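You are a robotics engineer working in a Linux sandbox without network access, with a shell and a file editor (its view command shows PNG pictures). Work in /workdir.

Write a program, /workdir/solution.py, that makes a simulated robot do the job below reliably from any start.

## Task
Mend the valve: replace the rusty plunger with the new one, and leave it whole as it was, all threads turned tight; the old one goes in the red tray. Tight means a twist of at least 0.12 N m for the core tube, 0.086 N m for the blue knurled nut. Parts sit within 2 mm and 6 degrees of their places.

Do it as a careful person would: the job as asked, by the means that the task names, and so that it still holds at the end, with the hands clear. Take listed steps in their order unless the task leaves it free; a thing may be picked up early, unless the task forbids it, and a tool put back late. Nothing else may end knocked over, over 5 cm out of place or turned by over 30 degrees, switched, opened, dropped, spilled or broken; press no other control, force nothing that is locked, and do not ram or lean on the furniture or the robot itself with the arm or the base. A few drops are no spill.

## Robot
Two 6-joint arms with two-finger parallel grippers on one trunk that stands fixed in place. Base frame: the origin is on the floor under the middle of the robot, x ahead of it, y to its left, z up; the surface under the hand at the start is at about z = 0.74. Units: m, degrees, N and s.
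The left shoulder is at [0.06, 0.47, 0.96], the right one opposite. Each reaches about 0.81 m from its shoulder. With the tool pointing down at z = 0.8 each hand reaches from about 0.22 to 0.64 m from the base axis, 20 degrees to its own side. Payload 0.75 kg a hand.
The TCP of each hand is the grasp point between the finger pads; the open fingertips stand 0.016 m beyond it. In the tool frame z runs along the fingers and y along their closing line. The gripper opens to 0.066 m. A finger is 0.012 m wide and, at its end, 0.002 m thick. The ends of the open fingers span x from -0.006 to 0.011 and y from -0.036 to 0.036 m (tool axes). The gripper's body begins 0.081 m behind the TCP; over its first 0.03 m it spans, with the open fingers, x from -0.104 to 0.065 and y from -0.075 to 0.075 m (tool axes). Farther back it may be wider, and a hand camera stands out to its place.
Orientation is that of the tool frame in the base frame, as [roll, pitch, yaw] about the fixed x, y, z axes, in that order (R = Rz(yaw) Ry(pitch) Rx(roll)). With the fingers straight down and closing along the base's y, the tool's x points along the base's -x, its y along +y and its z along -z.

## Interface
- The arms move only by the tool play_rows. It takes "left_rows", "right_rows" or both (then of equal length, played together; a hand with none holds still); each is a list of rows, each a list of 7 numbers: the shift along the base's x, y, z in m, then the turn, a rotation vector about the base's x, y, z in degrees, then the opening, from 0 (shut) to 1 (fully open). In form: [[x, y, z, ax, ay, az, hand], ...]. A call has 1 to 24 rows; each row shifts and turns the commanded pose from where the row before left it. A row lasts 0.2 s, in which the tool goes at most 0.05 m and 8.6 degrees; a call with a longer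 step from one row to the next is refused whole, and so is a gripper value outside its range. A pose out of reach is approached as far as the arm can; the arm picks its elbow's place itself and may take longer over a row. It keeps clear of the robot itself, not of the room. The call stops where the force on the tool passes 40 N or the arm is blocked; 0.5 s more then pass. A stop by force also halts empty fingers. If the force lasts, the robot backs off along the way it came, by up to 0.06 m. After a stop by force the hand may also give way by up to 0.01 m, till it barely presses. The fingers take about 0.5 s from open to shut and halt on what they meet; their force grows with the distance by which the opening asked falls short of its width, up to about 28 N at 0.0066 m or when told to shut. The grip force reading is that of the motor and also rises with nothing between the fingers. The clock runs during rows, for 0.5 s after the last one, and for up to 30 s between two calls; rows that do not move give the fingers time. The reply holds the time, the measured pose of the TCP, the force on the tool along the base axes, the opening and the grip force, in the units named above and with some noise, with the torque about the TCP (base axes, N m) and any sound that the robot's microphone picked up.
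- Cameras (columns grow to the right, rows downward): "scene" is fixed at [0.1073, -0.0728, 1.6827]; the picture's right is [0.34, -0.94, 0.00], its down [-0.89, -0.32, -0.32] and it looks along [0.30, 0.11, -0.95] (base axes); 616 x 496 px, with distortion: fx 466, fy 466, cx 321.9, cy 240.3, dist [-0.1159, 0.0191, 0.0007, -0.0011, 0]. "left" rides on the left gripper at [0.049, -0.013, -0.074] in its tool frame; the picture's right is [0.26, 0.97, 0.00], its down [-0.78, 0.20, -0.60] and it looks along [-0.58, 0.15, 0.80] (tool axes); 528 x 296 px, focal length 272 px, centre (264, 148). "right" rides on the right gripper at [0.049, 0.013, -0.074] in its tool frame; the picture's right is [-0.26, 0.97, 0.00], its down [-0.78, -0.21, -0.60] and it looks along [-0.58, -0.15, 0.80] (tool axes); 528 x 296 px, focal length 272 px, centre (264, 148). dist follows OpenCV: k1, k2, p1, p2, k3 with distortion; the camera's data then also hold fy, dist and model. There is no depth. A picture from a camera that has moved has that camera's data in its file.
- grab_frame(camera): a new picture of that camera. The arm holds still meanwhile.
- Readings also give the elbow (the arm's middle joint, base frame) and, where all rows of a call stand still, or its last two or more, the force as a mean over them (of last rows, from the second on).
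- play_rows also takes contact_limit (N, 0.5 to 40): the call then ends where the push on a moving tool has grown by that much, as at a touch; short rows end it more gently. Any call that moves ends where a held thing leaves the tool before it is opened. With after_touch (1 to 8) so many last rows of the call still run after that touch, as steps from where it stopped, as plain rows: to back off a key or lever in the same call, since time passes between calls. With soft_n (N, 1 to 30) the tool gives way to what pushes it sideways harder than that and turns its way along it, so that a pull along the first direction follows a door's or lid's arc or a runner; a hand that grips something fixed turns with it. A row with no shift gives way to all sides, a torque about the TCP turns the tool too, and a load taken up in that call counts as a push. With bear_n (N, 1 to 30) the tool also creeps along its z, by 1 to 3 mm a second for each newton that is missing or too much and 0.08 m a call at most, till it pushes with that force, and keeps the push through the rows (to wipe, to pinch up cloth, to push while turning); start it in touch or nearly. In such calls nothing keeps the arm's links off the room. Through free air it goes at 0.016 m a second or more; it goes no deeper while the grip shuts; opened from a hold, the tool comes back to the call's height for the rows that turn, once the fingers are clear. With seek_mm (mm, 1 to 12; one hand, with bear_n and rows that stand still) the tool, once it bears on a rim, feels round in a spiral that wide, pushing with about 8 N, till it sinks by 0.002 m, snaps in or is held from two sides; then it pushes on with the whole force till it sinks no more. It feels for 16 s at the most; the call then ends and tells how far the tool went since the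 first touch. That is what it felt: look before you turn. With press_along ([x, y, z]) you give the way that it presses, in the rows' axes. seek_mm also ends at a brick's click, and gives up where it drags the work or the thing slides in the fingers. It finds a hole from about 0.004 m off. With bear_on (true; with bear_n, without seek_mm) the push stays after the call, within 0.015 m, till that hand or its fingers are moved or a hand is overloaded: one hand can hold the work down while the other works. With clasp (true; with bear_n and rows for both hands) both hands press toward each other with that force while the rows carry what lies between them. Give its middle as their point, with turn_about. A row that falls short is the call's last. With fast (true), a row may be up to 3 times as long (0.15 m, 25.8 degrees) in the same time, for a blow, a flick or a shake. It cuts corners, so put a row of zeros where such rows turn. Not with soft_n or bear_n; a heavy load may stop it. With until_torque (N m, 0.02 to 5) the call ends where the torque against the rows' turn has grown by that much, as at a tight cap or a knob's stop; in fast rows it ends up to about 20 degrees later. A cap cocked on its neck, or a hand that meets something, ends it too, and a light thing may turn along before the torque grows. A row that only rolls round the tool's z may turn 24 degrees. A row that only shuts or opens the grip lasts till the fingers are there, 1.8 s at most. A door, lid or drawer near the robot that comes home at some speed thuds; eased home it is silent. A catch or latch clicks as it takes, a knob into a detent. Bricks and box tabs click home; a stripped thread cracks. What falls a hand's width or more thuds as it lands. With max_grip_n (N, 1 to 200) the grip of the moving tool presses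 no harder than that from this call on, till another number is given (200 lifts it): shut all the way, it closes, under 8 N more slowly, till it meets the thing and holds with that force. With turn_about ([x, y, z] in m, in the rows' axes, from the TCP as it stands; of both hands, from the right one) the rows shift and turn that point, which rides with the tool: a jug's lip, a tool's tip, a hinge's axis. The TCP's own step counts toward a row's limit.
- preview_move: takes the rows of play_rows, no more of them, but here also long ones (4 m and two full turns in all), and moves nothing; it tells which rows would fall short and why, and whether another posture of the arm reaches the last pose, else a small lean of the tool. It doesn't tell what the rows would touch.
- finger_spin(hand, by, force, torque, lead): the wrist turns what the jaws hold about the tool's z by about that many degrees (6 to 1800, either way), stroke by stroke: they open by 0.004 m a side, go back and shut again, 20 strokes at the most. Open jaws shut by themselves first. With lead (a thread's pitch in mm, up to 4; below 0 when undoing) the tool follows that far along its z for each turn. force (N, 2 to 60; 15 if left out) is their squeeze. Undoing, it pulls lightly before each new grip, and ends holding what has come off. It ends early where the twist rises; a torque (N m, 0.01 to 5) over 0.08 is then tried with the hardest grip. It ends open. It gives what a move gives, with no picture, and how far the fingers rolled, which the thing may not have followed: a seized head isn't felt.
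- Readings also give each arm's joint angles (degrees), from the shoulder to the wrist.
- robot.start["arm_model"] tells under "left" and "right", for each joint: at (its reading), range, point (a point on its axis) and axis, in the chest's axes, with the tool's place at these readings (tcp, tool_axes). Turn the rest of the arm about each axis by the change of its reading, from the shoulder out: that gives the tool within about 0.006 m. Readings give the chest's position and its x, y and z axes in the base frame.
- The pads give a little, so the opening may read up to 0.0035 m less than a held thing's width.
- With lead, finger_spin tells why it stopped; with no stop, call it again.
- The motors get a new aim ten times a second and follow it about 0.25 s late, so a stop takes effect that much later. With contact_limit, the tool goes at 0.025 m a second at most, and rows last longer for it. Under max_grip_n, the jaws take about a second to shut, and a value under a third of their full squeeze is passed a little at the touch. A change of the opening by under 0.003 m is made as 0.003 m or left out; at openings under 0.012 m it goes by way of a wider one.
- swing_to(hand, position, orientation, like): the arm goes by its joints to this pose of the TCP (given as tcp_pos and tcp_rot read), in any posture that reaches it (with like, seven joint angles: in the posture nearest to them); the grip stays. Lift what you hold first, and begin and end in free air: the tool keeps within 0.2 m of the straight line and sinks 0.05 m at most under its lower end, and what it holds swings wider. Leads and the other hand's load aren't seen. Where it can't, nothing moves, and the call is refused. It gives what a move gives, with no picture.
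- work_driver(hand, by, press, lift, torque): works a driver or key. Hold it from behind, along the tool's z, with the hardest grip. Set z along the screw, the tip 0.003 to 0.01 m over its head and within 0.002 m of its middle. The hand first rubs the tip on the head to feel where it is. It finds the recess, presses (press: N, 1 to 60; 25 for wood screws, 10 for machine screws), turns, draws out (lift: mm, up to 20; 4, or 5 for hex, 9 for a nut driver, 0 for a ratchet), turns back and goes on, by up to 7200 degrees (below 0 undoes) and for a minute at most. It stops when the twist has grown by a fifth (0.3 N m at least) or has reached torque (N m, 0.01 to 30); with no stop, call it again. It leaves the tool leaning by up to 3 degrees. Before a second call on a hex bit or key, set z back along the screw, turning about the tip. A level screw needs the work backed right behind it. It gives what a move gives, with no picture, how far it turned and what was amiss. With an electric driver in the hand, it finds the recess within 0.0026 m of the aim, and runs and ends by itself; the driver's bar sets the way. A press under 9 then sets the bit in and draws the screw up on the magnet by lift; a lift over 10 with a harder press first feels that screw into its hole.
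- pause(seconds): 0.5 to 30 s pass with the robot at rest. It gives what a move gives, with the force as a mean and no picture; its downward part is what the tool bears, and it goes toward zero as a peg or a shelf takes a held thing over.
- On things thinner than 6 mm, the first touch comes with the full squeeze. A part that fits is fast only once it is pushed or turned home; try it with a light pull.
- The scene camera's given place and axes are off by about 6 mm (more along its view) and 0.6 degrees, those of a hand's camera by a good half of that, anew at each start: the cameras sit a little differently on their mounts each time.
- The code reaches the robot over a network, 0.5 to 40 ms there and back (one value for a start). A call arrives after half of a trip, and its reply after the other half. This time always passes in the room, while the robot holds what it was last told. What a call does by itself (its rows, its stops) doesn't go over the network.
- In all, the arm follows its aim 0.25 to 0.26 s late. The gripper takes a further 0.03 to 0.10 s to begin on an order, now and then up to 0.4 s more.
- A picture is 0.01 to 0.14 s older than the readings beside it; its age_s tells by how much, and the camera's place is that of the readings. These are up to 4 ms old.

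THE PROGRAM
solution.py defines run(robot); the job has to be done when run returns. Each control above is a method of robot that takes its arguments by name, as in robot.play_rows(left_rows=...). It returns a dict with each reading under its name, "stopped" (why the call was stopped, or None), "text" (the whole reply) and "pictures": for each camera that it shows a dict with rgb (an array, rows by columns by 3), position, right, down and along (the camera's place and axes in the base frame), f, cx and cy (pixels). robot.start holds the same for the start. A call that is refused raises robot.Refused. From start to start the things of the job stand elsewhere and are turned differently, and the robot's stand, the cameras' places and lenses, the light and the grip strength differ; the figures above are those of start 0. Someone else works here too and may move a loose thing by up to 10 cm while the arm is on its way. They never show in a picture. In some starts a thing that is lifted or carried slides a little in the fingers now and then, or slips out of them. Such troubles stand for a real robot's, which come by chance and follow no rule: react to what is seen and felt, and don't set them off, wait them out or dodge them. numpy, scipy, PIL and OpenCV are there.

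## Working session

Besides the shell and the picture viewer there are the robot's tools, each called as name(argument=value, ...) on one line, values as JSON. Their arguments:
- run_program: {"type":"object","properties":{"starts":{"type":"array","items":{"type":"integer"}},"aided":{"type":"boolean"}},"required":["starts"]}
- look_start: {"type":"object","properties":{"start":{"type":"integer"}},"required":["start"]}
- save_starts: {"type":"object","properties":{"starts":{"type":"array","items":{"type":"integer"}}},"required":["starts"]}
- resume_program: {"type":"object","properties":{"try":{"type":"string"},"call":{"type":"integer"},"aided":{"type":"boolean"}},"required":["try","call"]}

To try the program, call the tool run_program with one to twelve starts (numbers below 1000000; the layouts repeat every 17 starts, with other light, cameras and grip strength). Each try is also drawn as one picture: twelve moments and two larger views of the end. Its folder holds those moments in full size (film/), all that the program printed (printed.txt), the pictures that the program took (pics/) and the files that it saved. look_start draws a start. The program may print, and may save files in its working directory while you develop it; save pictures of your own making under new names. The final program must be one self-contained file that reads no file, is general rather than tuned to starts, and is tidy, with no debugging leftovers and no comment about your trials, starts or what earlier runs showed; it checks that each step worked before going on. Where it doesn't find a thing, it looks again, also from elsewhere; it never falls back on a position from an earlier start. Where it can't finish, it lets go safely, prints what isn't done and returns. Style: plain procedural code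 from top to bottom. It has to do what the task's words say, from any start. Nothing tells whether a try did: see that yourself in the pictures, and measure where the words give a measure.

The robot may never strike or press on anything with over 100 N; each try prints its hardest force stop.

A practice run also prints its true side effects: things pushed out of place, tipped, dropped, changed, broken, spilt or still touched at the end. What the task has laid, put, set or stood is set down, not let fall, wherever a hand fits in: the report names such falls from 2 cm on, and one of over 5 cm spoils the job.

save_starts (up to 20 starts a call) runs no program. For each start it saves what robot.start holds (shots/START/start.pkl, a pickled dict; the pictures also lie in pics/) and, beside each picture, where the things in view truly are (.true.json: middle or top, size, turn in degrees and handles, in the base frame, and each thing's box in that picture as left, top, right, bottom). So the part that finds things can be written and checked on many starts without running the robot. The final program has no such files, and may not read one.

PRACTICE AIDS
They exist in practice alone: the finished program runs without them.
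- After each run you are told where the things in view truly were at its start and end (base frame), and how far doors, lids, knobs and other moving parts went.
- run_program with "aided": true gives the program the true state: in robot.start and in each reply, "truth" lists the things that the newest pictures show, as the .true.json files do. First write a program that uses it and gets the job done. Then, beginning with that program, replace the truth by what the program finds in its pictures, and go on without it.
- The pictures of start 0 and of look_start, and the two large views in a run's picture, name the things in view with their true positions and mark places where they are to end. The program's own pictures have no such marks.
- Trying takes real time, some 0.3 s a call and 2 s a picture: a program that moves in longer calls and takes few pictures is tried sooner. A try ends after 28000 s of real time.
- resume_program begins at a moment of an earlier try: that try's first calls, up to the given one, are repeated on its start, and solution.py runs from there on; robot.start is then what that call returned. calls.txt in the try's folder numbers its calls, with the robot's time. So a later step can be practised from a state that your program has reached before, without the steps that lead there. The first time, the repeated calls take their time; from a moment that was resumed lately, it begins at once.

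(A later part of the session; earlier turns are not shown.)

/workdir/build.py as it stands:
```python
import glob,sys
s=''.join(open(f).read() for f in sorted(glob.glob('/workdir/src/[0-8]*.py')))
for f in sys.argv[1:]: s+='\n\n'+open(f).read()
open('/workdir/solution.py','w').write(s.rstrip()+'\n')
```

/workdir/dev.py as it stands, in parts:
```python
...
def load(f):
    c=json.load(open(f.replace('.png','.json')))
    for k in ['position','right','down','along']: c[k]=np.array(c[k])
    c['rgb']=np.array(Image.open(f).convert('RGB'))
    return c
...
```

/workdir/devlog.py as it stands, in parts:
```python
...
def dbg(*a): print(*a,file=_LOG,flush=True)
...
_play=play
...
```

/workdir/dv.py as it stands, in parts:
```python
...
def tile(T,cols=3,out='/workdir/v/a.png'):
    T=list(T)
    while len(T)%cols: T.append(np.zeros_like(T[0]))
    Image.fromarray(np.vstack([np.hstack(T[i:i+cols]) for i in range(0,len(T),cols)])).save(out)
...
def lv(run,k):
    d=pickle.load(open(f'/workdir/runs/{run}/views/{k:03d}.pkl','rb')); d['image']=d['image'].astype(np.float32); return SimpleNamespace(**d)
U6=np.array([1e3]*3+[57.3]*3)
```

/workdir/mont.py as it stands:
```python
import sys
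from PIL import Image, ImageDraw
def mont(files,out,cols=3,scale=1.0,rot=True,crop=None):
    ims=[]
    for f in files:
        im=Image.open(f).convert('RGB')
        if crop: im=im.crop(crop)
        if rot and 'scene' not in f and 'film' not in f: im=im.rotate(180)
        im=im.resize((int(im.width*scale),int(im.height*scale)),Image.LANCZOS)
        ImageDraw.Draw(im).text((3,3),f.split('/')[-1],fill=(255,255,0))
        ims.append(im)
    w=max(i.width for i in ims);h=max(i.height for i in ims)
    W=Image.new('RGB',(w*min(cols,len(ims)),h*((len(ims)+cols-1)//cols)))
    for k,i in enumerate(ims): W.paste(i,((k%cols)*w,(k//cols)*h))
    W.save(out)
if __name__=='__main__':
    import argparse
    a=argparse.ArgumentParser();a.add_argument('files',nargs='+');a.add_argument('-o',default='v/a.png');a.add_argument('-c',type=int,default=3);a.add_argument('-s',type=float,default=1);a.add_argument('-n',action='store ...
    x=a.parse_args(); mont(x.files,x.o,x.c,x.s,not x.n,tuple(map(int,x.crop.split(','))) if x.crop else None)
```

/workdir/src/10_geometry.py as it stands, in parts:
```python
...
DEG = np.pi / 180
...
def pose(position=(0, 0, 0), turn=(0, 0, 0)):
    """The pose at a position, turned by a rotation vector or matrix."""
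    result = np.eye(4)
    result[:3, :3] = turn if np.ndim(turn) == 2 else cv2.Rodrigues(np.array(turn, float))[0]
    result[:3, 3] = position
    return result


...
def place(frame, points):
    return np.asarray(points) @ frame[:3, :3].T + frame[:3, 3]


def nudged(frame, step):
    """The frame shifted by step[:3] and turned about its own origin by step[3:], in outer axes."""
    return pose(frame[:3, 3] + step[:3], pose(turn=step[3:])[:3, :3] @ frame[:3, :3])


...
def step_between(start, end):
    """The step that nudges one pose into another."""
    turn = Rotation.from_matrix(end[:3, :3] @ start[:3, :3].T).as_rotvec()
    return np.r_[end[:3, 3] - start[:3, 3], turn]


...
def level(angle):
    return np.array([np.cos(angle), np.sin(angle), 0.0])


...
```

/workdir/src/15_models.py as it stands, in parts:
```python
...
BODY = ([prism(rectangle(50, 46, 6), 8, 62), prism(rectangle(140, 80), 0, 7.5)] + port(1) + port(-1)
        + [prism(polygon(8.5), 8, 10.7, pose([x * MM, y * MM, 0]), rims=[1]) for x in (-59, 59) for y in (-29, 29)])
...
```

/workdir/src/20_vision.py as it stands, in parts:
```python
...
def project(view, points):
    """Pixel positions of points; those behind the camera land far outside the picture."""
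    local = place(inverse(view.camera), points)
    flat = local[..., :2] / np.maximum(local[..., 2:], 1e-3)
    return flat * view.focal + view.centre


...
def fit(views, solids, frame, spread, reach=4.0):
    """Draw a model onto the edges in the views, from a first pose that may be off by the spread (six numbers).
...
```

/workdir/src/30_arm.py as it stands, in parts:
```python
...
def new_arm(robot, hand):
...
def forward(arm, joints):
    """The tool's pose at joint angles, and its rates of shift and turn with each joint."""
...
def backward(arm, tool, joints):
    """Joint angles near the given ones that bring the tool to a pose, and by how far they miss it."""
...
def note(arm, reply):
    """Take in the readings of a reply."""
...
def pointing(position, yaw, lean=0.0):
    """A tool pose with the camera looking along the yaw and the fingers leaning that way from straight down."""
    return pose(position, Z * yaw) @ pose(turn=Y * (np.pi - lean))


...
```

```bash
cd /workdir; cat runs/012_start1/dev.txt | sed "s/('new plunger[^)]*)//" | cut -c1-200 | head -32; tail -1 runs/012_start1/calls.txt;  python3 mont.py $(ls runs/012_start1/pics/*left.png | tail -n +2) -c 3 -s 1
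```

```text
   play 352.1 [376.7  154.98 869.98] F [2.9, -3.9, -3.8] op 0.017 30.4   
  truth [, ('core tube', [0.377, 0.155, 0.849], 131.0, 3)]
   play 354.3 [377.1  154.27 892.04] F [1.7, -1.7, -2.6] op 0.017 30.2   
  truth [, ('core tube', [0.377, 0.154, 0.871], 131.0, 4)]
   play 356.0 [378.11 153.54 907.49] F [-0.3, 0.3, -4.8] op 0.017 29.9   
  truth [, ('core tube', [0.378, 0.153, 0.886], 130.0, 4)]
   play 357.7 [377.4  151.81 922.34] F [0.1, -0.6, -4.0] op 0.017 29.8   
  truth [, ('core tube', [0.378, 0.152, 0.901], 130.0, 4)]
   play 359.3 [376.92 152.39 933.09] F [0.3, 1.0, -5.4] op 0.017 30.2   
  truth [, ('core tube', [0.377, 0.152, 0.912], 130.0, 4), ('rusty plunger', [0.375, 0.155, 0.805], 27.0, 0)]
   play 361.6 [378.53 152.49 944.31] F [-4.2, 4.9, -2.4] op 0.017 29.9   
      q6 0.1 torque [-0.06, -0.04, 0.1]
  truth [, ('core tube', [0.376, 0.154, 0.923], -30.0, 7), ('rusty plunger', [0.375, 0.155, 0.805], 27.0, 0)]
   play 363.7 [457.38 286.37 936.93] F [1.9, -0.6, -2.3] op 0.017 30.0   
   play 365.6 [456.6  288.95 807.75] F [0.8, -0.9, 0.7] op 0.017 29.8   
   play 366.6 [456.93 292.13 796.47] F [-5.6, 1.5, 0.0] op 0.017 29.8   
   play 367.5 [459.22 292.   797.98] F [-3.2, 2.0, 0.2] op 0.017 30.2   
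   play 368.4 [461.33 290.29 799.8 ] F [-5.8, 1.6, -0.6] op 0.017 30.4   
   play 370.1 [462.54 288.51 795.86] F [0.5, -0.1, 6.1] op 0.017 30.0   
  truth [, ('plunger spring', [0.375, 0.155, 0.828], 52.0, 0), ('core tube', [0.463, 0.291, 0.774], -31.0, 3), ('rusty plunger', [0.375, 0.155, 0.805], 27.0, 0)]
   play 372.1 [461.84 288.81 795.84] F [-0.5, 0.9, -0.4] op 0.0502 0.0   
   play 373.6 [462.32 289.57 821.66] F [-1.1, -0.3, -3.0] op 0.0502 0.1   
  truth [, ('core tube', [0.461, 0.292, 0.774], -31.0, 0)]
   play 375.5 [466.14 288.79 946.61] F [0.6, 0.3, -2.8] op 0.0502 0.1   
   play 376.6 [465.84 288.99 947.9 ] F [-1.7, 0.2, -2.6] op 0.066 0.0   
   play 378.9 [372.3  169.76 860.44] F [0.0, -0.1, 1.1] op 0.066 0.0   
   play 382.5 [361.83 149.58 857.78] F [-2.1, 3.8, -0.3] op 0.066 0.2   
   play 384.8 [372.72 145.66 848.15] F [-5.2, 4.4, 0.2] op 0.066 0.1   
   play 386.9 [355.75 170.44 835.31] F [3.1, -3.9, -1.9] op 0.066 0.1   
   play 388.7 [375.47 154.63 832.53] F [-3.7, 2.9, 0.7] op 0.066 0.0   
  truth [, ('plunger spring', [0.375, 0.155, 0.828], 52.0, 0), ('core tube', [0.461, 0.292, 0.774], -31.0, 0), ('rusty plunger', [0.375, 0.155, 0.805], 27.0, 0)]
   play 390.8 [445.07 294.9  818.42] F [-2.2, 0.1, 0.6] op 0.066 0.0   
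310 392.5 s grab_frame
```

View /workdir/v/a.png

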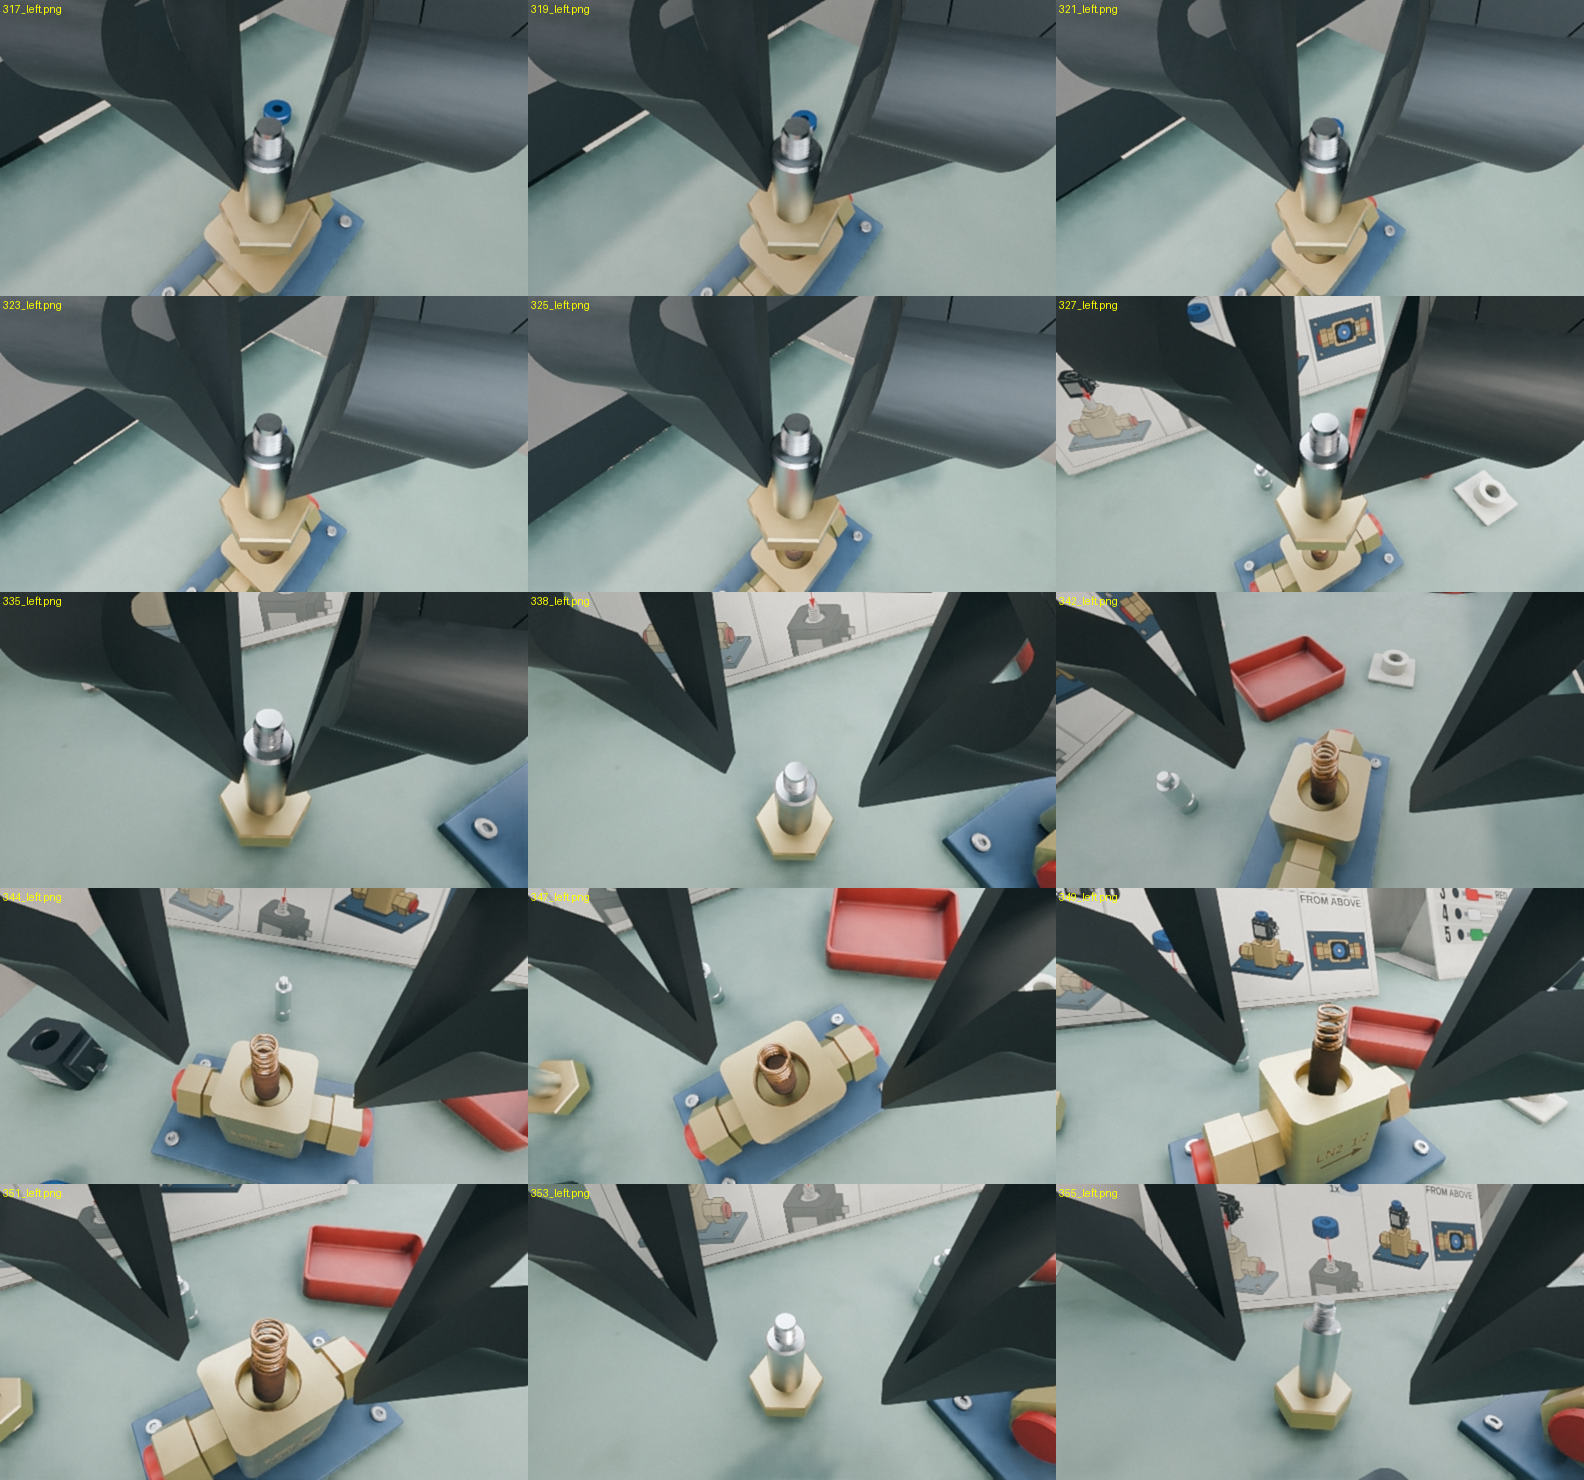

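```bash
cd /workdir; cat > t4.py <<'E'
from dv import *
import glob
vs=[lv('012_start1',k) for k in range(8,15)]
V=pickle.load(open('runs/012_start1/a.pkl','rb'))[1]['V']
T=[]
for v in vs[:5]:
    f=fit([v],BODY,V,[.003]*3+[.02]*3,3); print(f.score,step_between(V,f.pose)*U6)
    c=project(v,place(f.pose,[0,0,.075])); 
    im=cv2.resize(v.image.astype(np.uint8)[int(c[1])-70:int(c[1])+60,int(c[0])-50:int(c[0])+50],None,fx=5,fy=5,interpolation=cv2.INTER_CUBIC)[::-1,::-1]
    T.append(im)
v=vs[6]; im=cv2.resize(v.image.astype(np.uint8)[35:185,210:325],(500,650),interpolation=cv2.INTER_CUBIC)[::-1,::-1]; T.append(im)
tile(T,3)
E
python3 t4.py; ls runs/012_start1/pics | tail -3
```

```text
0.6542267233415769 [-0.25  0.53  0.35  0.53  0.15 -0.07]
0.635297927178355 [-0.1  -0.52  0.5  -0.16 -0.13 -0.05]
0.6972235216234574 [ 0.3  -0.55  1.16  0.25 -0.07  0.1 ]
0.6661219020823947 [-1.5  -0.07  0.81 -0.05 -0.08 -0.2 ]
0.6237053361946538 [-0.05 -0.57  0.68  0.15 -0.31  0.11]
353_left.png
355_left.json
355_left.png
```

View /workdir/v/a.png

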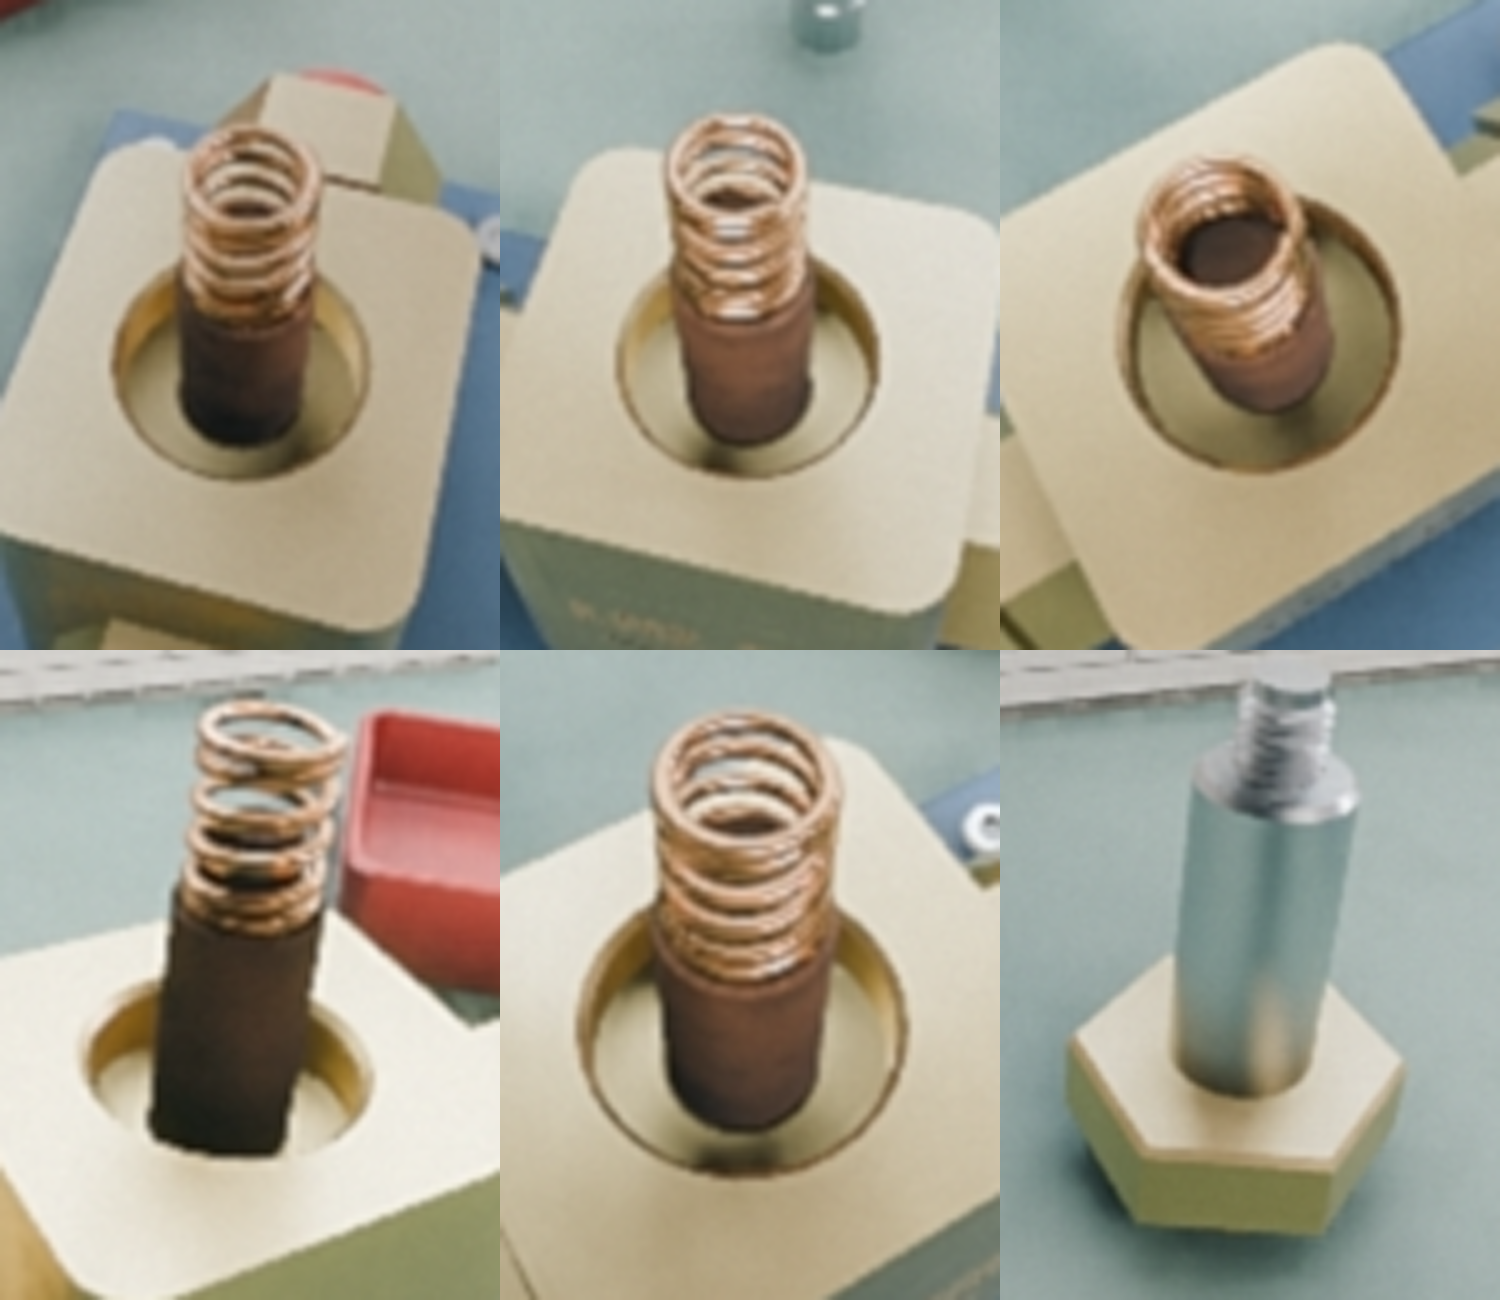

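```bash
cd /workdir; cat > x5.py <<'E'
def run(robot):
    arm=new_arm(robot,'left')
    C=[pointing([.375,.155,.97],-45*DEG)]
    note(arm,robot.swing_to(hand='left',position=C[0][:3,3].tolist(),orientation=Rotation.from_matrix(C[0][:3,:3]).as_euler('xyz',degrees=True).tolist()))
    def rep(tag):
        qc=backward(arm,C[0],arm.joints)[0]; q=backward(arm,arm.read,arm.joints)[0]
        e=(arm.read[:3,3]-C[0][:3,3])*1e3; R=pose(turn=Z*45*DEG)[:3,:3]
        dbg(tag.ljust(6),arm.reply['t'],'lag',(qc-q)/DEG,'e',R@e,'F',(R@arm.reply['left_contact_force']).round(1))
    def go(tag,step,n=1,still=1,**o):
        for _ in range(n): C[0]=nudged(C[0],np.array(step,float))
        _play(arm,[np.array(step,float)]*n,still,**o); rep(tag)
    rep('swing')
    z6=np.zeros(6); rad=np.r_[level(-45*DEG),0,0,0]; tan=np.r_[level(45*DEG),0,0,0]; up=np.r_[Z,0,0,0]
    go('wait',z6,1,5)
    go('up',up*.005,6)
    for k in range(3): go('wait',z6,1,0)
    go('wait',z6,1,20)
    go('roll',np.r_[0,0,0,Z*20*DEG],8); go('roll',np.r_[0,0,0,-Z*20*DEG],8)
    go('down',-up*.005,6)
    for k in range(3): go('wait',z6,1,0)
    go('wait',z6,1,20)
    for k in range(5): go('d2',-up*.002)
    go('roll',np.r_[0,0,0,Z*20*DEG],8); go('roll',np.r_[0,0,0,-Z*20*DEG],8)
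    for k in range(9): go('u2',up*.002)
    for k in range(5): go('r2',rad*.002)
    for k in range(6): go('-r2',-rad*.002)
    for k in range(4): go('t1',tan*.001)
    for k in range(5): go('-t1',-tan*.001)
    arm.grip=0; go('shut',z6); arm.grip=.5; go('open',z6); go('wait',z6)
E
python3 build.py devlog.py xc.py x5.py
```

```text
(no output)
```

run_program(starts=[1], aided=true)

```text
start 1: the program ran to its end; ended at 64 s after 53 calls; force stops 0; side effects: none; picture: runs/013_start1/film.png
truly, at the start (base frame, m): new plunger middle [0.475, 0.166, 0.763], turned -125.0 degrees; black coil middle [0.375, 0.151, 0.834], turned -90.0 degrees; core tube middle [0.375, 0.155, 0.83], turned -90.0 degrees; blue knurled nut middle [0.375, 0.155, 0.86], turned -90.0 degrees; reject tray top [0.449, 0.016, 0.744], turned -129.0 degrees; plunger holder middle [0.345, -0.035, 0.75], turned -90.0 degrees; red tray middle [0.449, 0.016, 0.752], turned -129.0 degrees; red lead middle [0.283, -0.311, 0.745]; blue lead middle [0.313, -0.323, 0.746]
truly, at the end (base frame, m): black coil middle [0.375, 0.151, 0.834], turned -90.0 degrees; core tube middle [0.375, 0.155, 0.83], turned -90.0 degrees; blue knurled nut middle [0.375, 0.155, 0.86], turned -90.0 degrees; reject tray top [0.449, 0.016, 0.744], turned -129.0 degrees; red tray middle [0.449, 0.016, 0.752], turned -129.0 degrees; plunger holder middle [0.345, -0.035, 0.75], turned -90.0 degrees; valve leaflet middle [0.673, 0.138, 0.873], turned -94.0 degrees; red lead middle [0.283, -0.311, 0.745]; blue lead middle [0.313, -0.323, 0.746]
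```

```bash
cd /workdir; cat runs/013_start1/dev.txt
```

```text
swing  1.4 lag [ 0.06 -0.3  -1.17  0.09 -0.12 -0.45] e [-5.73  0.78 -8.3 ] F [-5.5  1.3 -1.2]
wait   3.1 lag [ 0.06 -0.37 -1.07  0.09 -0.06 -0.46] e [-5.02  0.78 -8.3 ] F [-4.9 -1.5 -0.6]
up     5.0 lag [ 0.06 -1.25 -1.17  0.09  0.22 -0.35] e [ -3.32   0.78 -15.7 ] F [-1.3  0.  -3.9]
wait   5.7 lag [ 0.05 -1.26 -1.12  0.09  0.18 -0.36] e [ -3.25   0.71 -15.5 ] F [-2.4 -0.3 -2. ]
wait   6.4 lag [ 0.05 -1.29 -1.06  0.09  0.14 -0.36] e [ -3.11   0.71 -15.4 ] F [-1.3 -0.8 -2.5]
wait   7.1 lag [ 0.04 -1.29 -1.01  0.09  0.1  -0.36] e [ -3.04   0.64 -15.2 ] F [-1.1  0.1 -2.1]
wait   11.8 lag [ 0.06 -1.21 -0.95  0.09  0.16 -0.35] e [ -2.62   0.78 -14.3 ] F [-0.6  0.5 -0.9]
roll   14.2 lag [ 0.02 -1.21 -0.72  0.01 -0.09  0.4 ] e [ -2.55   0.14 -13.1 ] F [-0.5 -1.1 -1.6]
roll   16.6 lag [ 0.04 -1.21 -0.7   0.1   0.11 -0.07] e [ -1.77   0.64 -13.  ] F [-0.6  0.6 -2.1]
down   18.5 lag [ 0.01 -0.31 -0.31  0.1  -0.18 -0.01] e [-1.98  0.42 -4.  ] F [ 1.8 -0.2  1.8]
wait   19.2 lag [ 0.   -0.3  -0.36  0.1  -0.14 -0.02] e [-2.05  0.35 -4.2 ] F [1.2 0.5 2.1]
wait   19.9 lag [-0.01 -0.29 -0.39  0.1  -0.11 -0.03] e [-2.12  0.28 -4.3 ] F [0.9 0.2 2. ]
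wait   20.6 lag [ 0.   -0.29 -0.44  0.1  -0.07 -0.02] e [-2.19  0.35 -4.5 ] F [1.3 0.5 0.6]
wait   25.3 lag [ 0.01 -0.39 -0.45  0.1  -0.16 -0.01] e [-2.55  0.42 -5.3 ] F [ 1.1 -0.   0.9]
d2     26.2 lag [-0.02 -0.27 -0.29  0.1  -0.14 -0.04] e [-1.77  0.21 -3.6 ] F [-0.1 -0.4  1.5]
d2     27.2 lag [-0.03 -0.38 -0.09  0.1  -0.13 -0.05] e [-0.85  0.14 -3.4 ] F [1.1 0.1 2.8]
d2     28.1 lag [-0.02 -0.35 -0.13  0.1  -0.22 -0.04] e [-1.34  0.21 -3.4 ] F [ 0.1 -0.4  1.4]
d2     29.0 lag [-0.02 -0.4  -0.26  0.1  -0.04 -0.04] e [-1.34  0.21 -4.4 ] F [1.2 0.2 1.4]
d2     29.9 lag [-0.02 -0.32 -0.24  0.1  -0.14 -0.04] e [-1.63  0.21 -3.7 ] F [ 1.1 -0.1  1.7]
roll   32.2 lag [ 0.01 -0.51 -0.39 -0.13  0.1   0.44] e [-1.48 -0.35 -5.9 ] F [-1.1 -0.2  0.4]
roll   34.5 lag [-0.02 -0.6  -0.35 -0.   -0.25 -0.12] e [-2.55 -0.14 -6.4 ] F [-3.4  0.6 -0.8]
u2     35.5 lag [-0.02 -0.7  -0.66 -0.   -0.05 -0.12] e [-3.25 -0.14 -8.7 ] F [-2.5  0.5 -0.3]
u2     36.4 lag [-0.01 -0.74 -0.96 -0.    0.   -0.11] e [ -4.45  -0.07 -10.6 ] F [-4.  -0.4 -1.2]
u2     37.3 lag [-0.02 -0.88 -0.99 -0.   -0.03 -0.12] e [ -4.67  -0.14 -11.8 ] F [-3.1 -0.8 -2.1]
u2     38.2 lag [-0.01 -0.94 -1.2  -0.    0.13 -0.11] e [ -5.02  -0.07 -13.3 ] F [-3.9 -0.8 -1.5]
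u2     39.1 lag [ 0.01 -1.06 -0.79 -0.   -0.15 -0.09] e [ -4.03   0.07 -12.2 ] F [-2.2 -0.1 -2. ]
u2     40.0 lag [-0.03 -1.08 -0.94 -0.    0.02 -0.13] e [ -4.1   -0.28 -13.1 ] F [ 0.4  0.9 -0.4]
u2     41.0 lag [-0.03 -1.18 -1.14 -0.01  0.12 -0.12] e [ -4.6   -0.21 -14.9 ] F [-1.2  0.6 -2.8]
u2     41.9 lag [-0.02 -1.15 -1.12 -0.    0.17 -0.12] e [ -4.24  -0.14 -14.6 ] F [-0.8 -0.4 -2.3]
u2     42.8 lag [-0.03 -1.25 -1.14 -0.01  0.19 -0.12] e [ -4.17  -0.21 -15.5 ] F [-0.6  0.  -1. ]
r2     43.7 lag [ 0.01 -0.92 -1.03 -0.    0.05 -0.09] e [ -4.19   0.07 -12.4 ] F [-3.7  0.9 -2.8]
r2     44.6 lag [-0.01 -0.46 -1.17 -0.    0.23 -0.11] e [-4.21 -0.07 -9.6 ] F [-5.4 -0.6 -1. ]
r2     45.5 lag [ 0.01 -0.19 -1.29 -0.    0.18 -0.09] e [-4.94  0.07 -8.1 ] F [-5.7  0.3 -1.1]
r2     46.5 lag [-0.02 -0.35 -1.12 -0.    0.17 -0.12] e [-4.18 -0.14 -8.5 ] F [-5.8 -0.1 -1.7]
r2     47.4 lag [-0.03 -0.18 -1.28 -0.    0.16 -0.13] e [-4.91 -0.28 -8.  ] F [-6.3 -0.4 -0.9]
-r2    48.3 lag [-0.03 -0.61 -0.62 -0.   -0.07 -0.13] e [-2.77 -0.28 -8.  ] F [-0.4 -0.5  0.6]
-r2    49.2 lag [-0.02 -0.98 -0.44 -0.    0.03 -0.12] e [ -1.62  -0.14 -10.  ] F [ 4.2 -0.9  0.6]
-r2    50.1 lag [ 0.   -1.38 -0.15 -0.   -0.07 -0.1 ] e [ -0.61   0.   -11.6 ] F [ 4.9 -1.1  0.9]
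-r2    51.0 lag [ 0.   -1.81  0.02 -0.   -0.21 -0.1 ] e [ -0.3  -0.  -14. ] F [7.1 0.1 1. ]
-r2    51.9 lag [-0.03 -1.62 -0.28 -0.   -0.   -0.12] e [ -0.92  -0.21 -14.  ] F [7.3 0.4 0.1]
-r2    52.9 lag [-0.02 -1.71 -0.08 -0.   -0.11 -0.12] e [ -0.4   -0.14 -13.6 ] F [6.9 1.3 0.5]
t1     53.8 lag [-0.15 -1.65 -0.15 -0.   -0.1  -0.25] e [ -0.69  -1.14 -13.5 ] F [6.9 0.6 0.8]
t1     54.7 lag [-0.28 -1.61 -0.16 -0.   -0.12 -0.37] e [ -0.83  -2.14 -13.3 ] F [7.5 0.1 0.3]
t1     55.6 lag [-0.34 -1.54 -0.24 -0.   -0.12 -0.44] e [ -1.18  -2.65 -13.1 ] F [4.8 0.1 0.8]
t1     56.5 lag [-0.38 -1.46 -0.33  0.   -0.   -0.38] e [ -1.18  -2.94 -13.  ] F [ 4.8 -0.3 -1.2]
-t1    57.4 lag [-0.22 -1.5  -0.25  0.   -0.04 -0.32] e [ -0.97  -1.73 -12.9 ] F [ 5.  -0.1  0.8]
-t1    58.3 lag [-0.09 -1.5  -0.25  0.   -0.04 -0.19] e [ -0.97  -0.73 -12.9 ] F [5.2 0.2 0.6]
-t1    59.2 lag [ 0.04 -1.49 -0.26  0.   -0.05 -0.06] e [ -1.04   0.34 -12.8 ] F [2.8 0.8 0. ]
-t1    60.2 lag [ 0.16 -1.47 -0.28  0.   -0.05  0.06] e [ -1.11   1.27 -12.8 ] F [ 4.2  0.6 -0.2]
-t1    61.1 lag [ 0.29 -1.47 -0.27  0.   -0.06  0.19] e [ -1.11   2.27 -12.7 ] F [ 2.9 -0.4 -0.8]
shut   62.4 lag [ 0.29 -1.42 -0.37 -0.1  -0.12  0.21] e [ -1.75   1.92 -12.8 ] F [ 0.8  1.6 -1.7]
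open   63.5 lag [ 0.27 -1.45 -0.32 -0.1   0.06  0.19] e [ -0.9    1.78 -12.8 ] F [5.7 0.9 0.3]
wait   64.4 lag [ 0.23 -1.45 -0.32  0.    0.06  0.13] e [ -0.9    1.78 -12.8 ] F [5.2 0.6 0.8]
```

```bash
cd /workdir; cat > x5.py <<'E'
def run(robot):
    rng=np.random.default_rng(1); L=[]
    for hand,s in (('left',1),('right',-1)):
        arm=new_arm(robot,hand); sh=np.array([.06,.47*s,0])
        C=pointing([.33,.27*s,1.0],0)
        note(arm,robot.swing_to(hand=hand,position=C[:3,3].tolist(),orientation=Rotation.from_matrix(C[:3,:3]).as_euler('xyz',degrees=True).tolist()))
        for k in range(22):
            while True:
                az=-s*rng.uniform(25,75)*DEG; p=sh+level(az)*rng.uniform(.28,.57)+Z*rng.uniform(.90,1.0)
                T=pointing(p,az+rng.uniform(-100,100)*DEG,rng.uniform(-15,30)*DEG*(k%2))
                q,miss=backward(arm,T,arm.joints)
                if miss<1e-4 and .27<p[0]<.42 and p[1]*s>.08: break
            st=step_between(C,T); n=int(max(np.linalg.norm(st[:3])/.03,np.linalg.norm(st[3:])/.12))+1
            _play(arm,[st/n]*n,2); C=T
            _play(arm,[],3)
            L.append(dict(hand=hand,aim=backward(arm,C,arm.joints)[0],q=backward(arm,arm.read,arm.joints)[0],qr=arm.joints,read=arm.read,w=np.r_[arm.reply[hand+'_contact_force'],arm.reply[hand+'_torque']]))
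        T=pointing([.3,.35*s,1.05],0); st=step_between(C,T); _play(arm,[st/20]*20,2)
    _pk.dump((L,{k:v for k,v in robot.start.items() if k!='truth'}),open('sys.pkl','wb'))
E
python3 build.py devlog.py xc.py x5.py
```

```text
(no output)
```

run_program(starts=[1,3,8,10], aided=true)

```text
start 1: the program ran to its end; ended at 189 s after 92 calls; force stops 0; side effects: none; picture: runs/014_start1/film.png
truly, at the start (base frame, m): new plunger middle [0.475, 0.166, 0.763], turned -125.0 degrees; black coil middle [0.375, 0.151, 0.834], turned -90.0 degrees; core tube middle [0.375, 0.155, 0.83], turned -90.0 degrees; blue knurled nut middle [0.375, 0.155, 0.86], turned -90.0 degrees; reject tray top [0.449, 0.016, 0.744], turned -129.0 degrees; plunger holder middle [0.345, -0.035, 0.75], turned -90.0 degrees; red tray middle [0.449, 0.016, 0.752], turned -129.0 degrees; red lead middle [0.283, -0.311, 0.745]; blue lead middle [0.313, -0.323, 0.746]
truly, at the end (base frame, m): new plunger middle [0.475, 0.166, 0.763], turned -125.0 degrees; black coil middle [0.375, 0.151, 0.834], turned -90.0 degrees; core tube middle [0.375, 0.155, 0.83], turned -90.0 degrees; blue knurled nut middle [0.375, 0.155, 0.86], turned -90.0 degrees; reject tray top [0.449, 0.016, 0.744], turned -129.0 degrees; blue plug middle [0.336, -0.373, 0.747], turned -90.0 degrees; blue lead middle [0.313, -0.323, 0.746]; red lead middle [0.283, -0.311, 0.745]; red plug middle [0.336, -0.419, 0.747], turned -90.0 degrees; plunger holder middle [0.345, -0.035, 0.75], turned -90.0 degrees; wiring chart middle [0.684, -0.445, 0.873], turned -90.0 degrees

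start 3: the program ran to its end; ended at 189 s after 92 calls; force stops 0; side effects: none; picture: runs/014_start3/film.png
truly, at the start (base frame, m): new plunger middle [0.307, 0.199, 0.763], turned 118.0 degrees; black coil middle [0.375, 0.201, 0.834], turned -90.0 degrees; core tube middle [0.375, 0.205, 0.83], turned -90.0 degrees; blue knurled nut middle [0.375, 0.205, 0.86], turned -90.0 degrees; reject tray top [0.446, 0.058, 0.744], turned 113.0 degrees; plunger holder middle [0.345, 0.015, 0.75], turned -90.0 degrees; red tray middle [0.446, 0.058, 0.752], turned 113.0 degrees; red lead middle [0.283, -0.261, 0.745]; blue lead middle [0.313, -0.273, 0.746]; blue plug middle [0.336, -0.323, 0.747], turned -90.0 degrees
truly, at the end (base frame, m): new plunger middle [0.307, 0.199, 0.763], turned 118.0 degrees; black coil middle [0.375, 0.201, 0.834], turned -90.0 degrees; core tube middle [0.375, 0.205, 0.83], turned -90.0 degrees; blue knurled nut middle [0.375, 0.205, 0.86], turned -90.0 degrees; reject tray top [0.446, 0.058, 0.744], turned 113.0 degrees; red plug middle [0.336, -0.369, 0.747], turned -90.0 degrees; blue plug middle [0.336, -0.323, 0.747], turned -90.0 degrees; blue lead middle [0.313, -0.273, 0.746]; red lead middle [0.283, -0.261, 0.745]; wiring chart middle [0.684, -0.395, 0.873], turned -90.0 degrees; red tray middle [0.446, 0.058, 0.752], turned 113.0 degrees

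start 8: the program ran to its end; ended at 190 s after 92 calls; force stops 0; side effects: none; picture: runs/014_start8/film.png
truly, at the start (base frame, m): new plunger middle [0.434, 0.077, 0.763], turned 122.0 degrees; black coil middle [0.375, 0.151, 0.834], turned -90.0 degrees; core tube middle [0.375, 0.155, 0.83], turned -90.0 degrees; blue knurled nut middle [0.375, 0.155, 0.86], turned -90.0 degrees; reject tray top [0.465, -0.035, 0.744], turned -90.0 degrees; plunger holder middle [0.345, -0.035, 0.75], turned -90.0 degrees; red tray middle [0.465, -0.035, 0.752], turned -90.0 degrees; valve leaflet middle [0.707, 0.204, 0.873], turned -89.0 degrees; red lead middle [0.283, -0.311, 0.745]; blue lead middle [0.313, -0.323, 0.746]
truly, at the end (base frame, m): new plunger middle [0.434, 0.077, 0.763], turned 122.0 degrees; black coil middle [0.375, 0.151, 0.834], turned -90.0 degrees; core tube middle [0.375, 0.155, 0.83], turned -90.0 degrees; blue knurled nut middle [0.375, 0.155, 0.86], turned -90.0 degrees; reject tray top [0.465, -0.035, 0.744], turned -90.0 degrees; blue plug middle [0.336, -0.373, 0.747], turned -90.0 degrees; blue lead middle [0.313, -0.323, 0.746]; red lead middle [0.283, -0.311, 0.745]; red plug middle [0.336, -0.419, 0.747], turned -90.0 degrees; plunger holder middle [0.345, -0.035, 0.75], turned -90.0 degrees; wiring chart middle [0.684, -0.445, 0.873], turned -90.0 degrees

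start 10: the program ran to its end; ended at 189 s after 92 calls; force stops 0; side effects: none; picture: runs/014_start10/film.png
truly, at the start (base frame, m): new plunger middle [0.277, 0.113, 0.763], turned 133.0 degrees; black coil middle [0.425, 0.151, 0.834], turned -90.0 degrees; core tube middle [0.425, 0.155, 0.83], turned -90.0 degrees; blue knurled nut middle [0.425, 0.155, 0.86], turned -90.0 degrees; reject tray top [0.504, 0.019, 0.744], turned -129.0 degrees; plunger holder middle [0.395, -0.035, 0.75], turned -90.0 degrees; red tray middle [0.504, 0.019, 0.752], turned -129.0 degrees; red lead middle [0.333, -0.311, 0.745]; blue lead middle [0.363, -0.323, 0.746]
truly, at the end (base frame, m): new plunger middle [0.277, 0.113, 0.763], turned 133.0 degrees; black coil middle [0.425, 0.151, 0.834], turned -90.0 degrees; core tube middle [0.425, 0.155, 0.83], turned -90.0 degrees; blue knurled nut middle [0.425, 0.155, 0.86], turned -90.0 degrees; reject tray top [0.504, 0.019, 0.744], turned -129.0 degrees; red lead middle [0.333, -0.311, 0.745]; blue lead middle [0.363, -0.323, 0.746]; blue plug middle [0.386, -0.373, 0.747], turned -90.0 degrees; red plug middle [0.386, -0.419, 0.747], turned -90.0 degrees; plunger holder middle [0.395, -0.035, 0.75], turned -90.0 degrees
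```

```bash
cd /workdir; cat > t5.py <<'E'
from dv import *
np.set_printoptions(precision=3)
for s in (1,3,8,10):
    L,start=pickle.load(open(f'runs/014_start{s}/sys.pkl','rb'))
    for hand in ('left','right'):
        arm=new_arm(SimpleNamespace(start=start),hand); D=[l for l in L if l['hand']==hand]
        lag=np.array([l['aim']-l['q'] for l in D])/DEG
        tau=np.array([forward(arm,l['q'])[1].T@l['w'] for l in D])
        G=np.array([forward(arm,l['q'])[1][2] for l in D])   # dz/dq of the TCP
        def wz(l):
            T,J=forward(arm,l['q']); lever=-.2*T[:3,2]; return (J[:3]+np.cross(J[3:].T,lever).T)[2]
        W=np.array([wz(l) for l in D])
        print(s,hand,'q-qr',(np.array([l['q']-l['qr'] for l in D])/DEG).std(0).round(2))
        for j in range(6):
            A=np.c_[tau[:,j],G[:,j],W[:,j]] if j in(1,2) else np.c_[tau[:,j],G[:,j]] if j in (3,4) else tau[:,j:j+1]
            if j==1: A=np.c_[A,W[:,2]]
            c=np.linalg.lstsq(A,lag[:,j],rcond=None)[0]
            if s==1 or j<3: print('   ',j,c,'res',(lag[:,j]-A@c).std().round(3),'lag',lag[:,j].min().round(2),lag[:,j].max().round(2),'tau',np.percentile(abs(tau[:,j]),[50,90]))
E
python3 t5.py
```

```text
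1 left q-qr [0.04 0.04 0.05 0.04 0.06 0.05]
    0 [-0.496] res 0.199 lag -0.86 0.27 tau [0.139 0.416]
    1 [-0.263 -2.562 -0.489  4.543] res 0.432 lag -1.04 0.61 tau [0.155 0.653]
    2 [-0.197 -2.607  7.554] res 0.514 lag -2.42 -0.06 tau [1.45  1.849]
    3 [-0.522  4.935] res 0.19 lag -0.39 0.63 tau [0.083 0.265]
    4 [ 0.022 -0.418] res 0.404 lag -0.42 0.97 tau [0.841 0.953]
    5 [-2.322] res 0.319 lag -1.08 1.55 tau [0.058 0.093]
1 right q-qr [0.03 0.03 0.05 0.04 0.06 0.03]
    0 [0.033] res 0.293 lag -0.47 0.52 tau [0.124 0.343]
    1 [ 0.005  0.612 -4.962  8.833] res 0.426 lag -1.69 -0.08 tau [0.241 0.541]
    2 [-0.298  6.55  -4.419] res 0.237 lag -1.43 0.08 tau [1.506 1.781]
    3 [ 0.355 -1.933] res 0.15 lag -0.37 0.27 tau [0.09  0.169]
    4 [0.108 1.231] res 0.26 lag -0.39 0.66 tau [0.942 1.104]
    5 [-4.241] res 0.243 lag -0.57 0.61 tau [0.05  0.076]
3 left q-qr [0.04 0.04 0.03 0.04 0.05 0.07]
    0 [-0.641] res 0.213 lag -1.16 0.36 tau [0.138 0.366]
    1 [-0.103 -5.515  1.488  6.015] res 0.435 lag -1.12 0.48 tau [0.221 0.81 ]
    2 [-0.258 -2.132  6.864] res 0.469 lag -2.65 -0.15 tau [1.485 2.047]
3 right q-qr [0.03 0.05 0.05 0.04 0.05 0.05]
    0 [-0.674] res 0.245 lag -0.47 0.5 tau [0.179 0.388]
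    1 [ 0.136  2.978 -5.285  6.213] res 0.392 lag -1.67 -0.28 tau [0.254 0.652]
    2 [-0.274 -0.516  2.594] res 0.164 lag -1.44 0.06 tau [1.452 1.826]
8 left q-qr [0.03 0.04 0.04 0.04 0.05 0.05]
    0 [-0.572] res 0.174 lag -0.38 1.34 tau [0.143 0.306]
    1 [-0.036 -4.098  0.677  5.362] res 0.375 lag -0.92 0.49 tau [0.345 0.669]
    2 [-0.228 -1.096  6.245] res 0.329 lag -2.58 -0.18 tau [1.589 2.029]
8 right q-qr [0.04 0.05 0.06 0.03 0.05 0.06]
    0 [-0.876] res 0.268 lag -0.47 0.51 tau [0.165 0.374]
    1 [ 0.364  5.224 -6.711  5.307] res 0.369 lag -1.73 -0.11 tau [0.238 0.785]
    2 [-0.261 -4.504  6.445] res 0.259 lag -1.66 0.24 tau [1.615 2.124]
10 left q-qr [0.03 0.03 0.06 0.05 0.06 0.06]
    0 [-0.264] res 0.179 lag -0.38 0.41 tau [0.199 0.412]
    1 [ 0.247 -3.811  2.035  3.576] res 0.404 lag -0.98 0.32 tau [0.226 0.534]
    2 [-0.19  -5.35  10.198] res 0.417 lag -2.48 -0.31 tau [1.262 1.666]
10 right q-qr [0.04 0.05 0.06 0.05 0.06 0.05]
    0 [-0.576] res 0.199 lag -0.39 0.41 tau [0.128 0.323]
    1 [ 0.391  5.934 -8.356  6.429] res 0.358 lag -1.47 -0.12 tau [0.313 0.473]
    2 [-0.289 -6.863  8.962] res 0.199 lag -1.6 0.24 tau [1.327 1.788]
```

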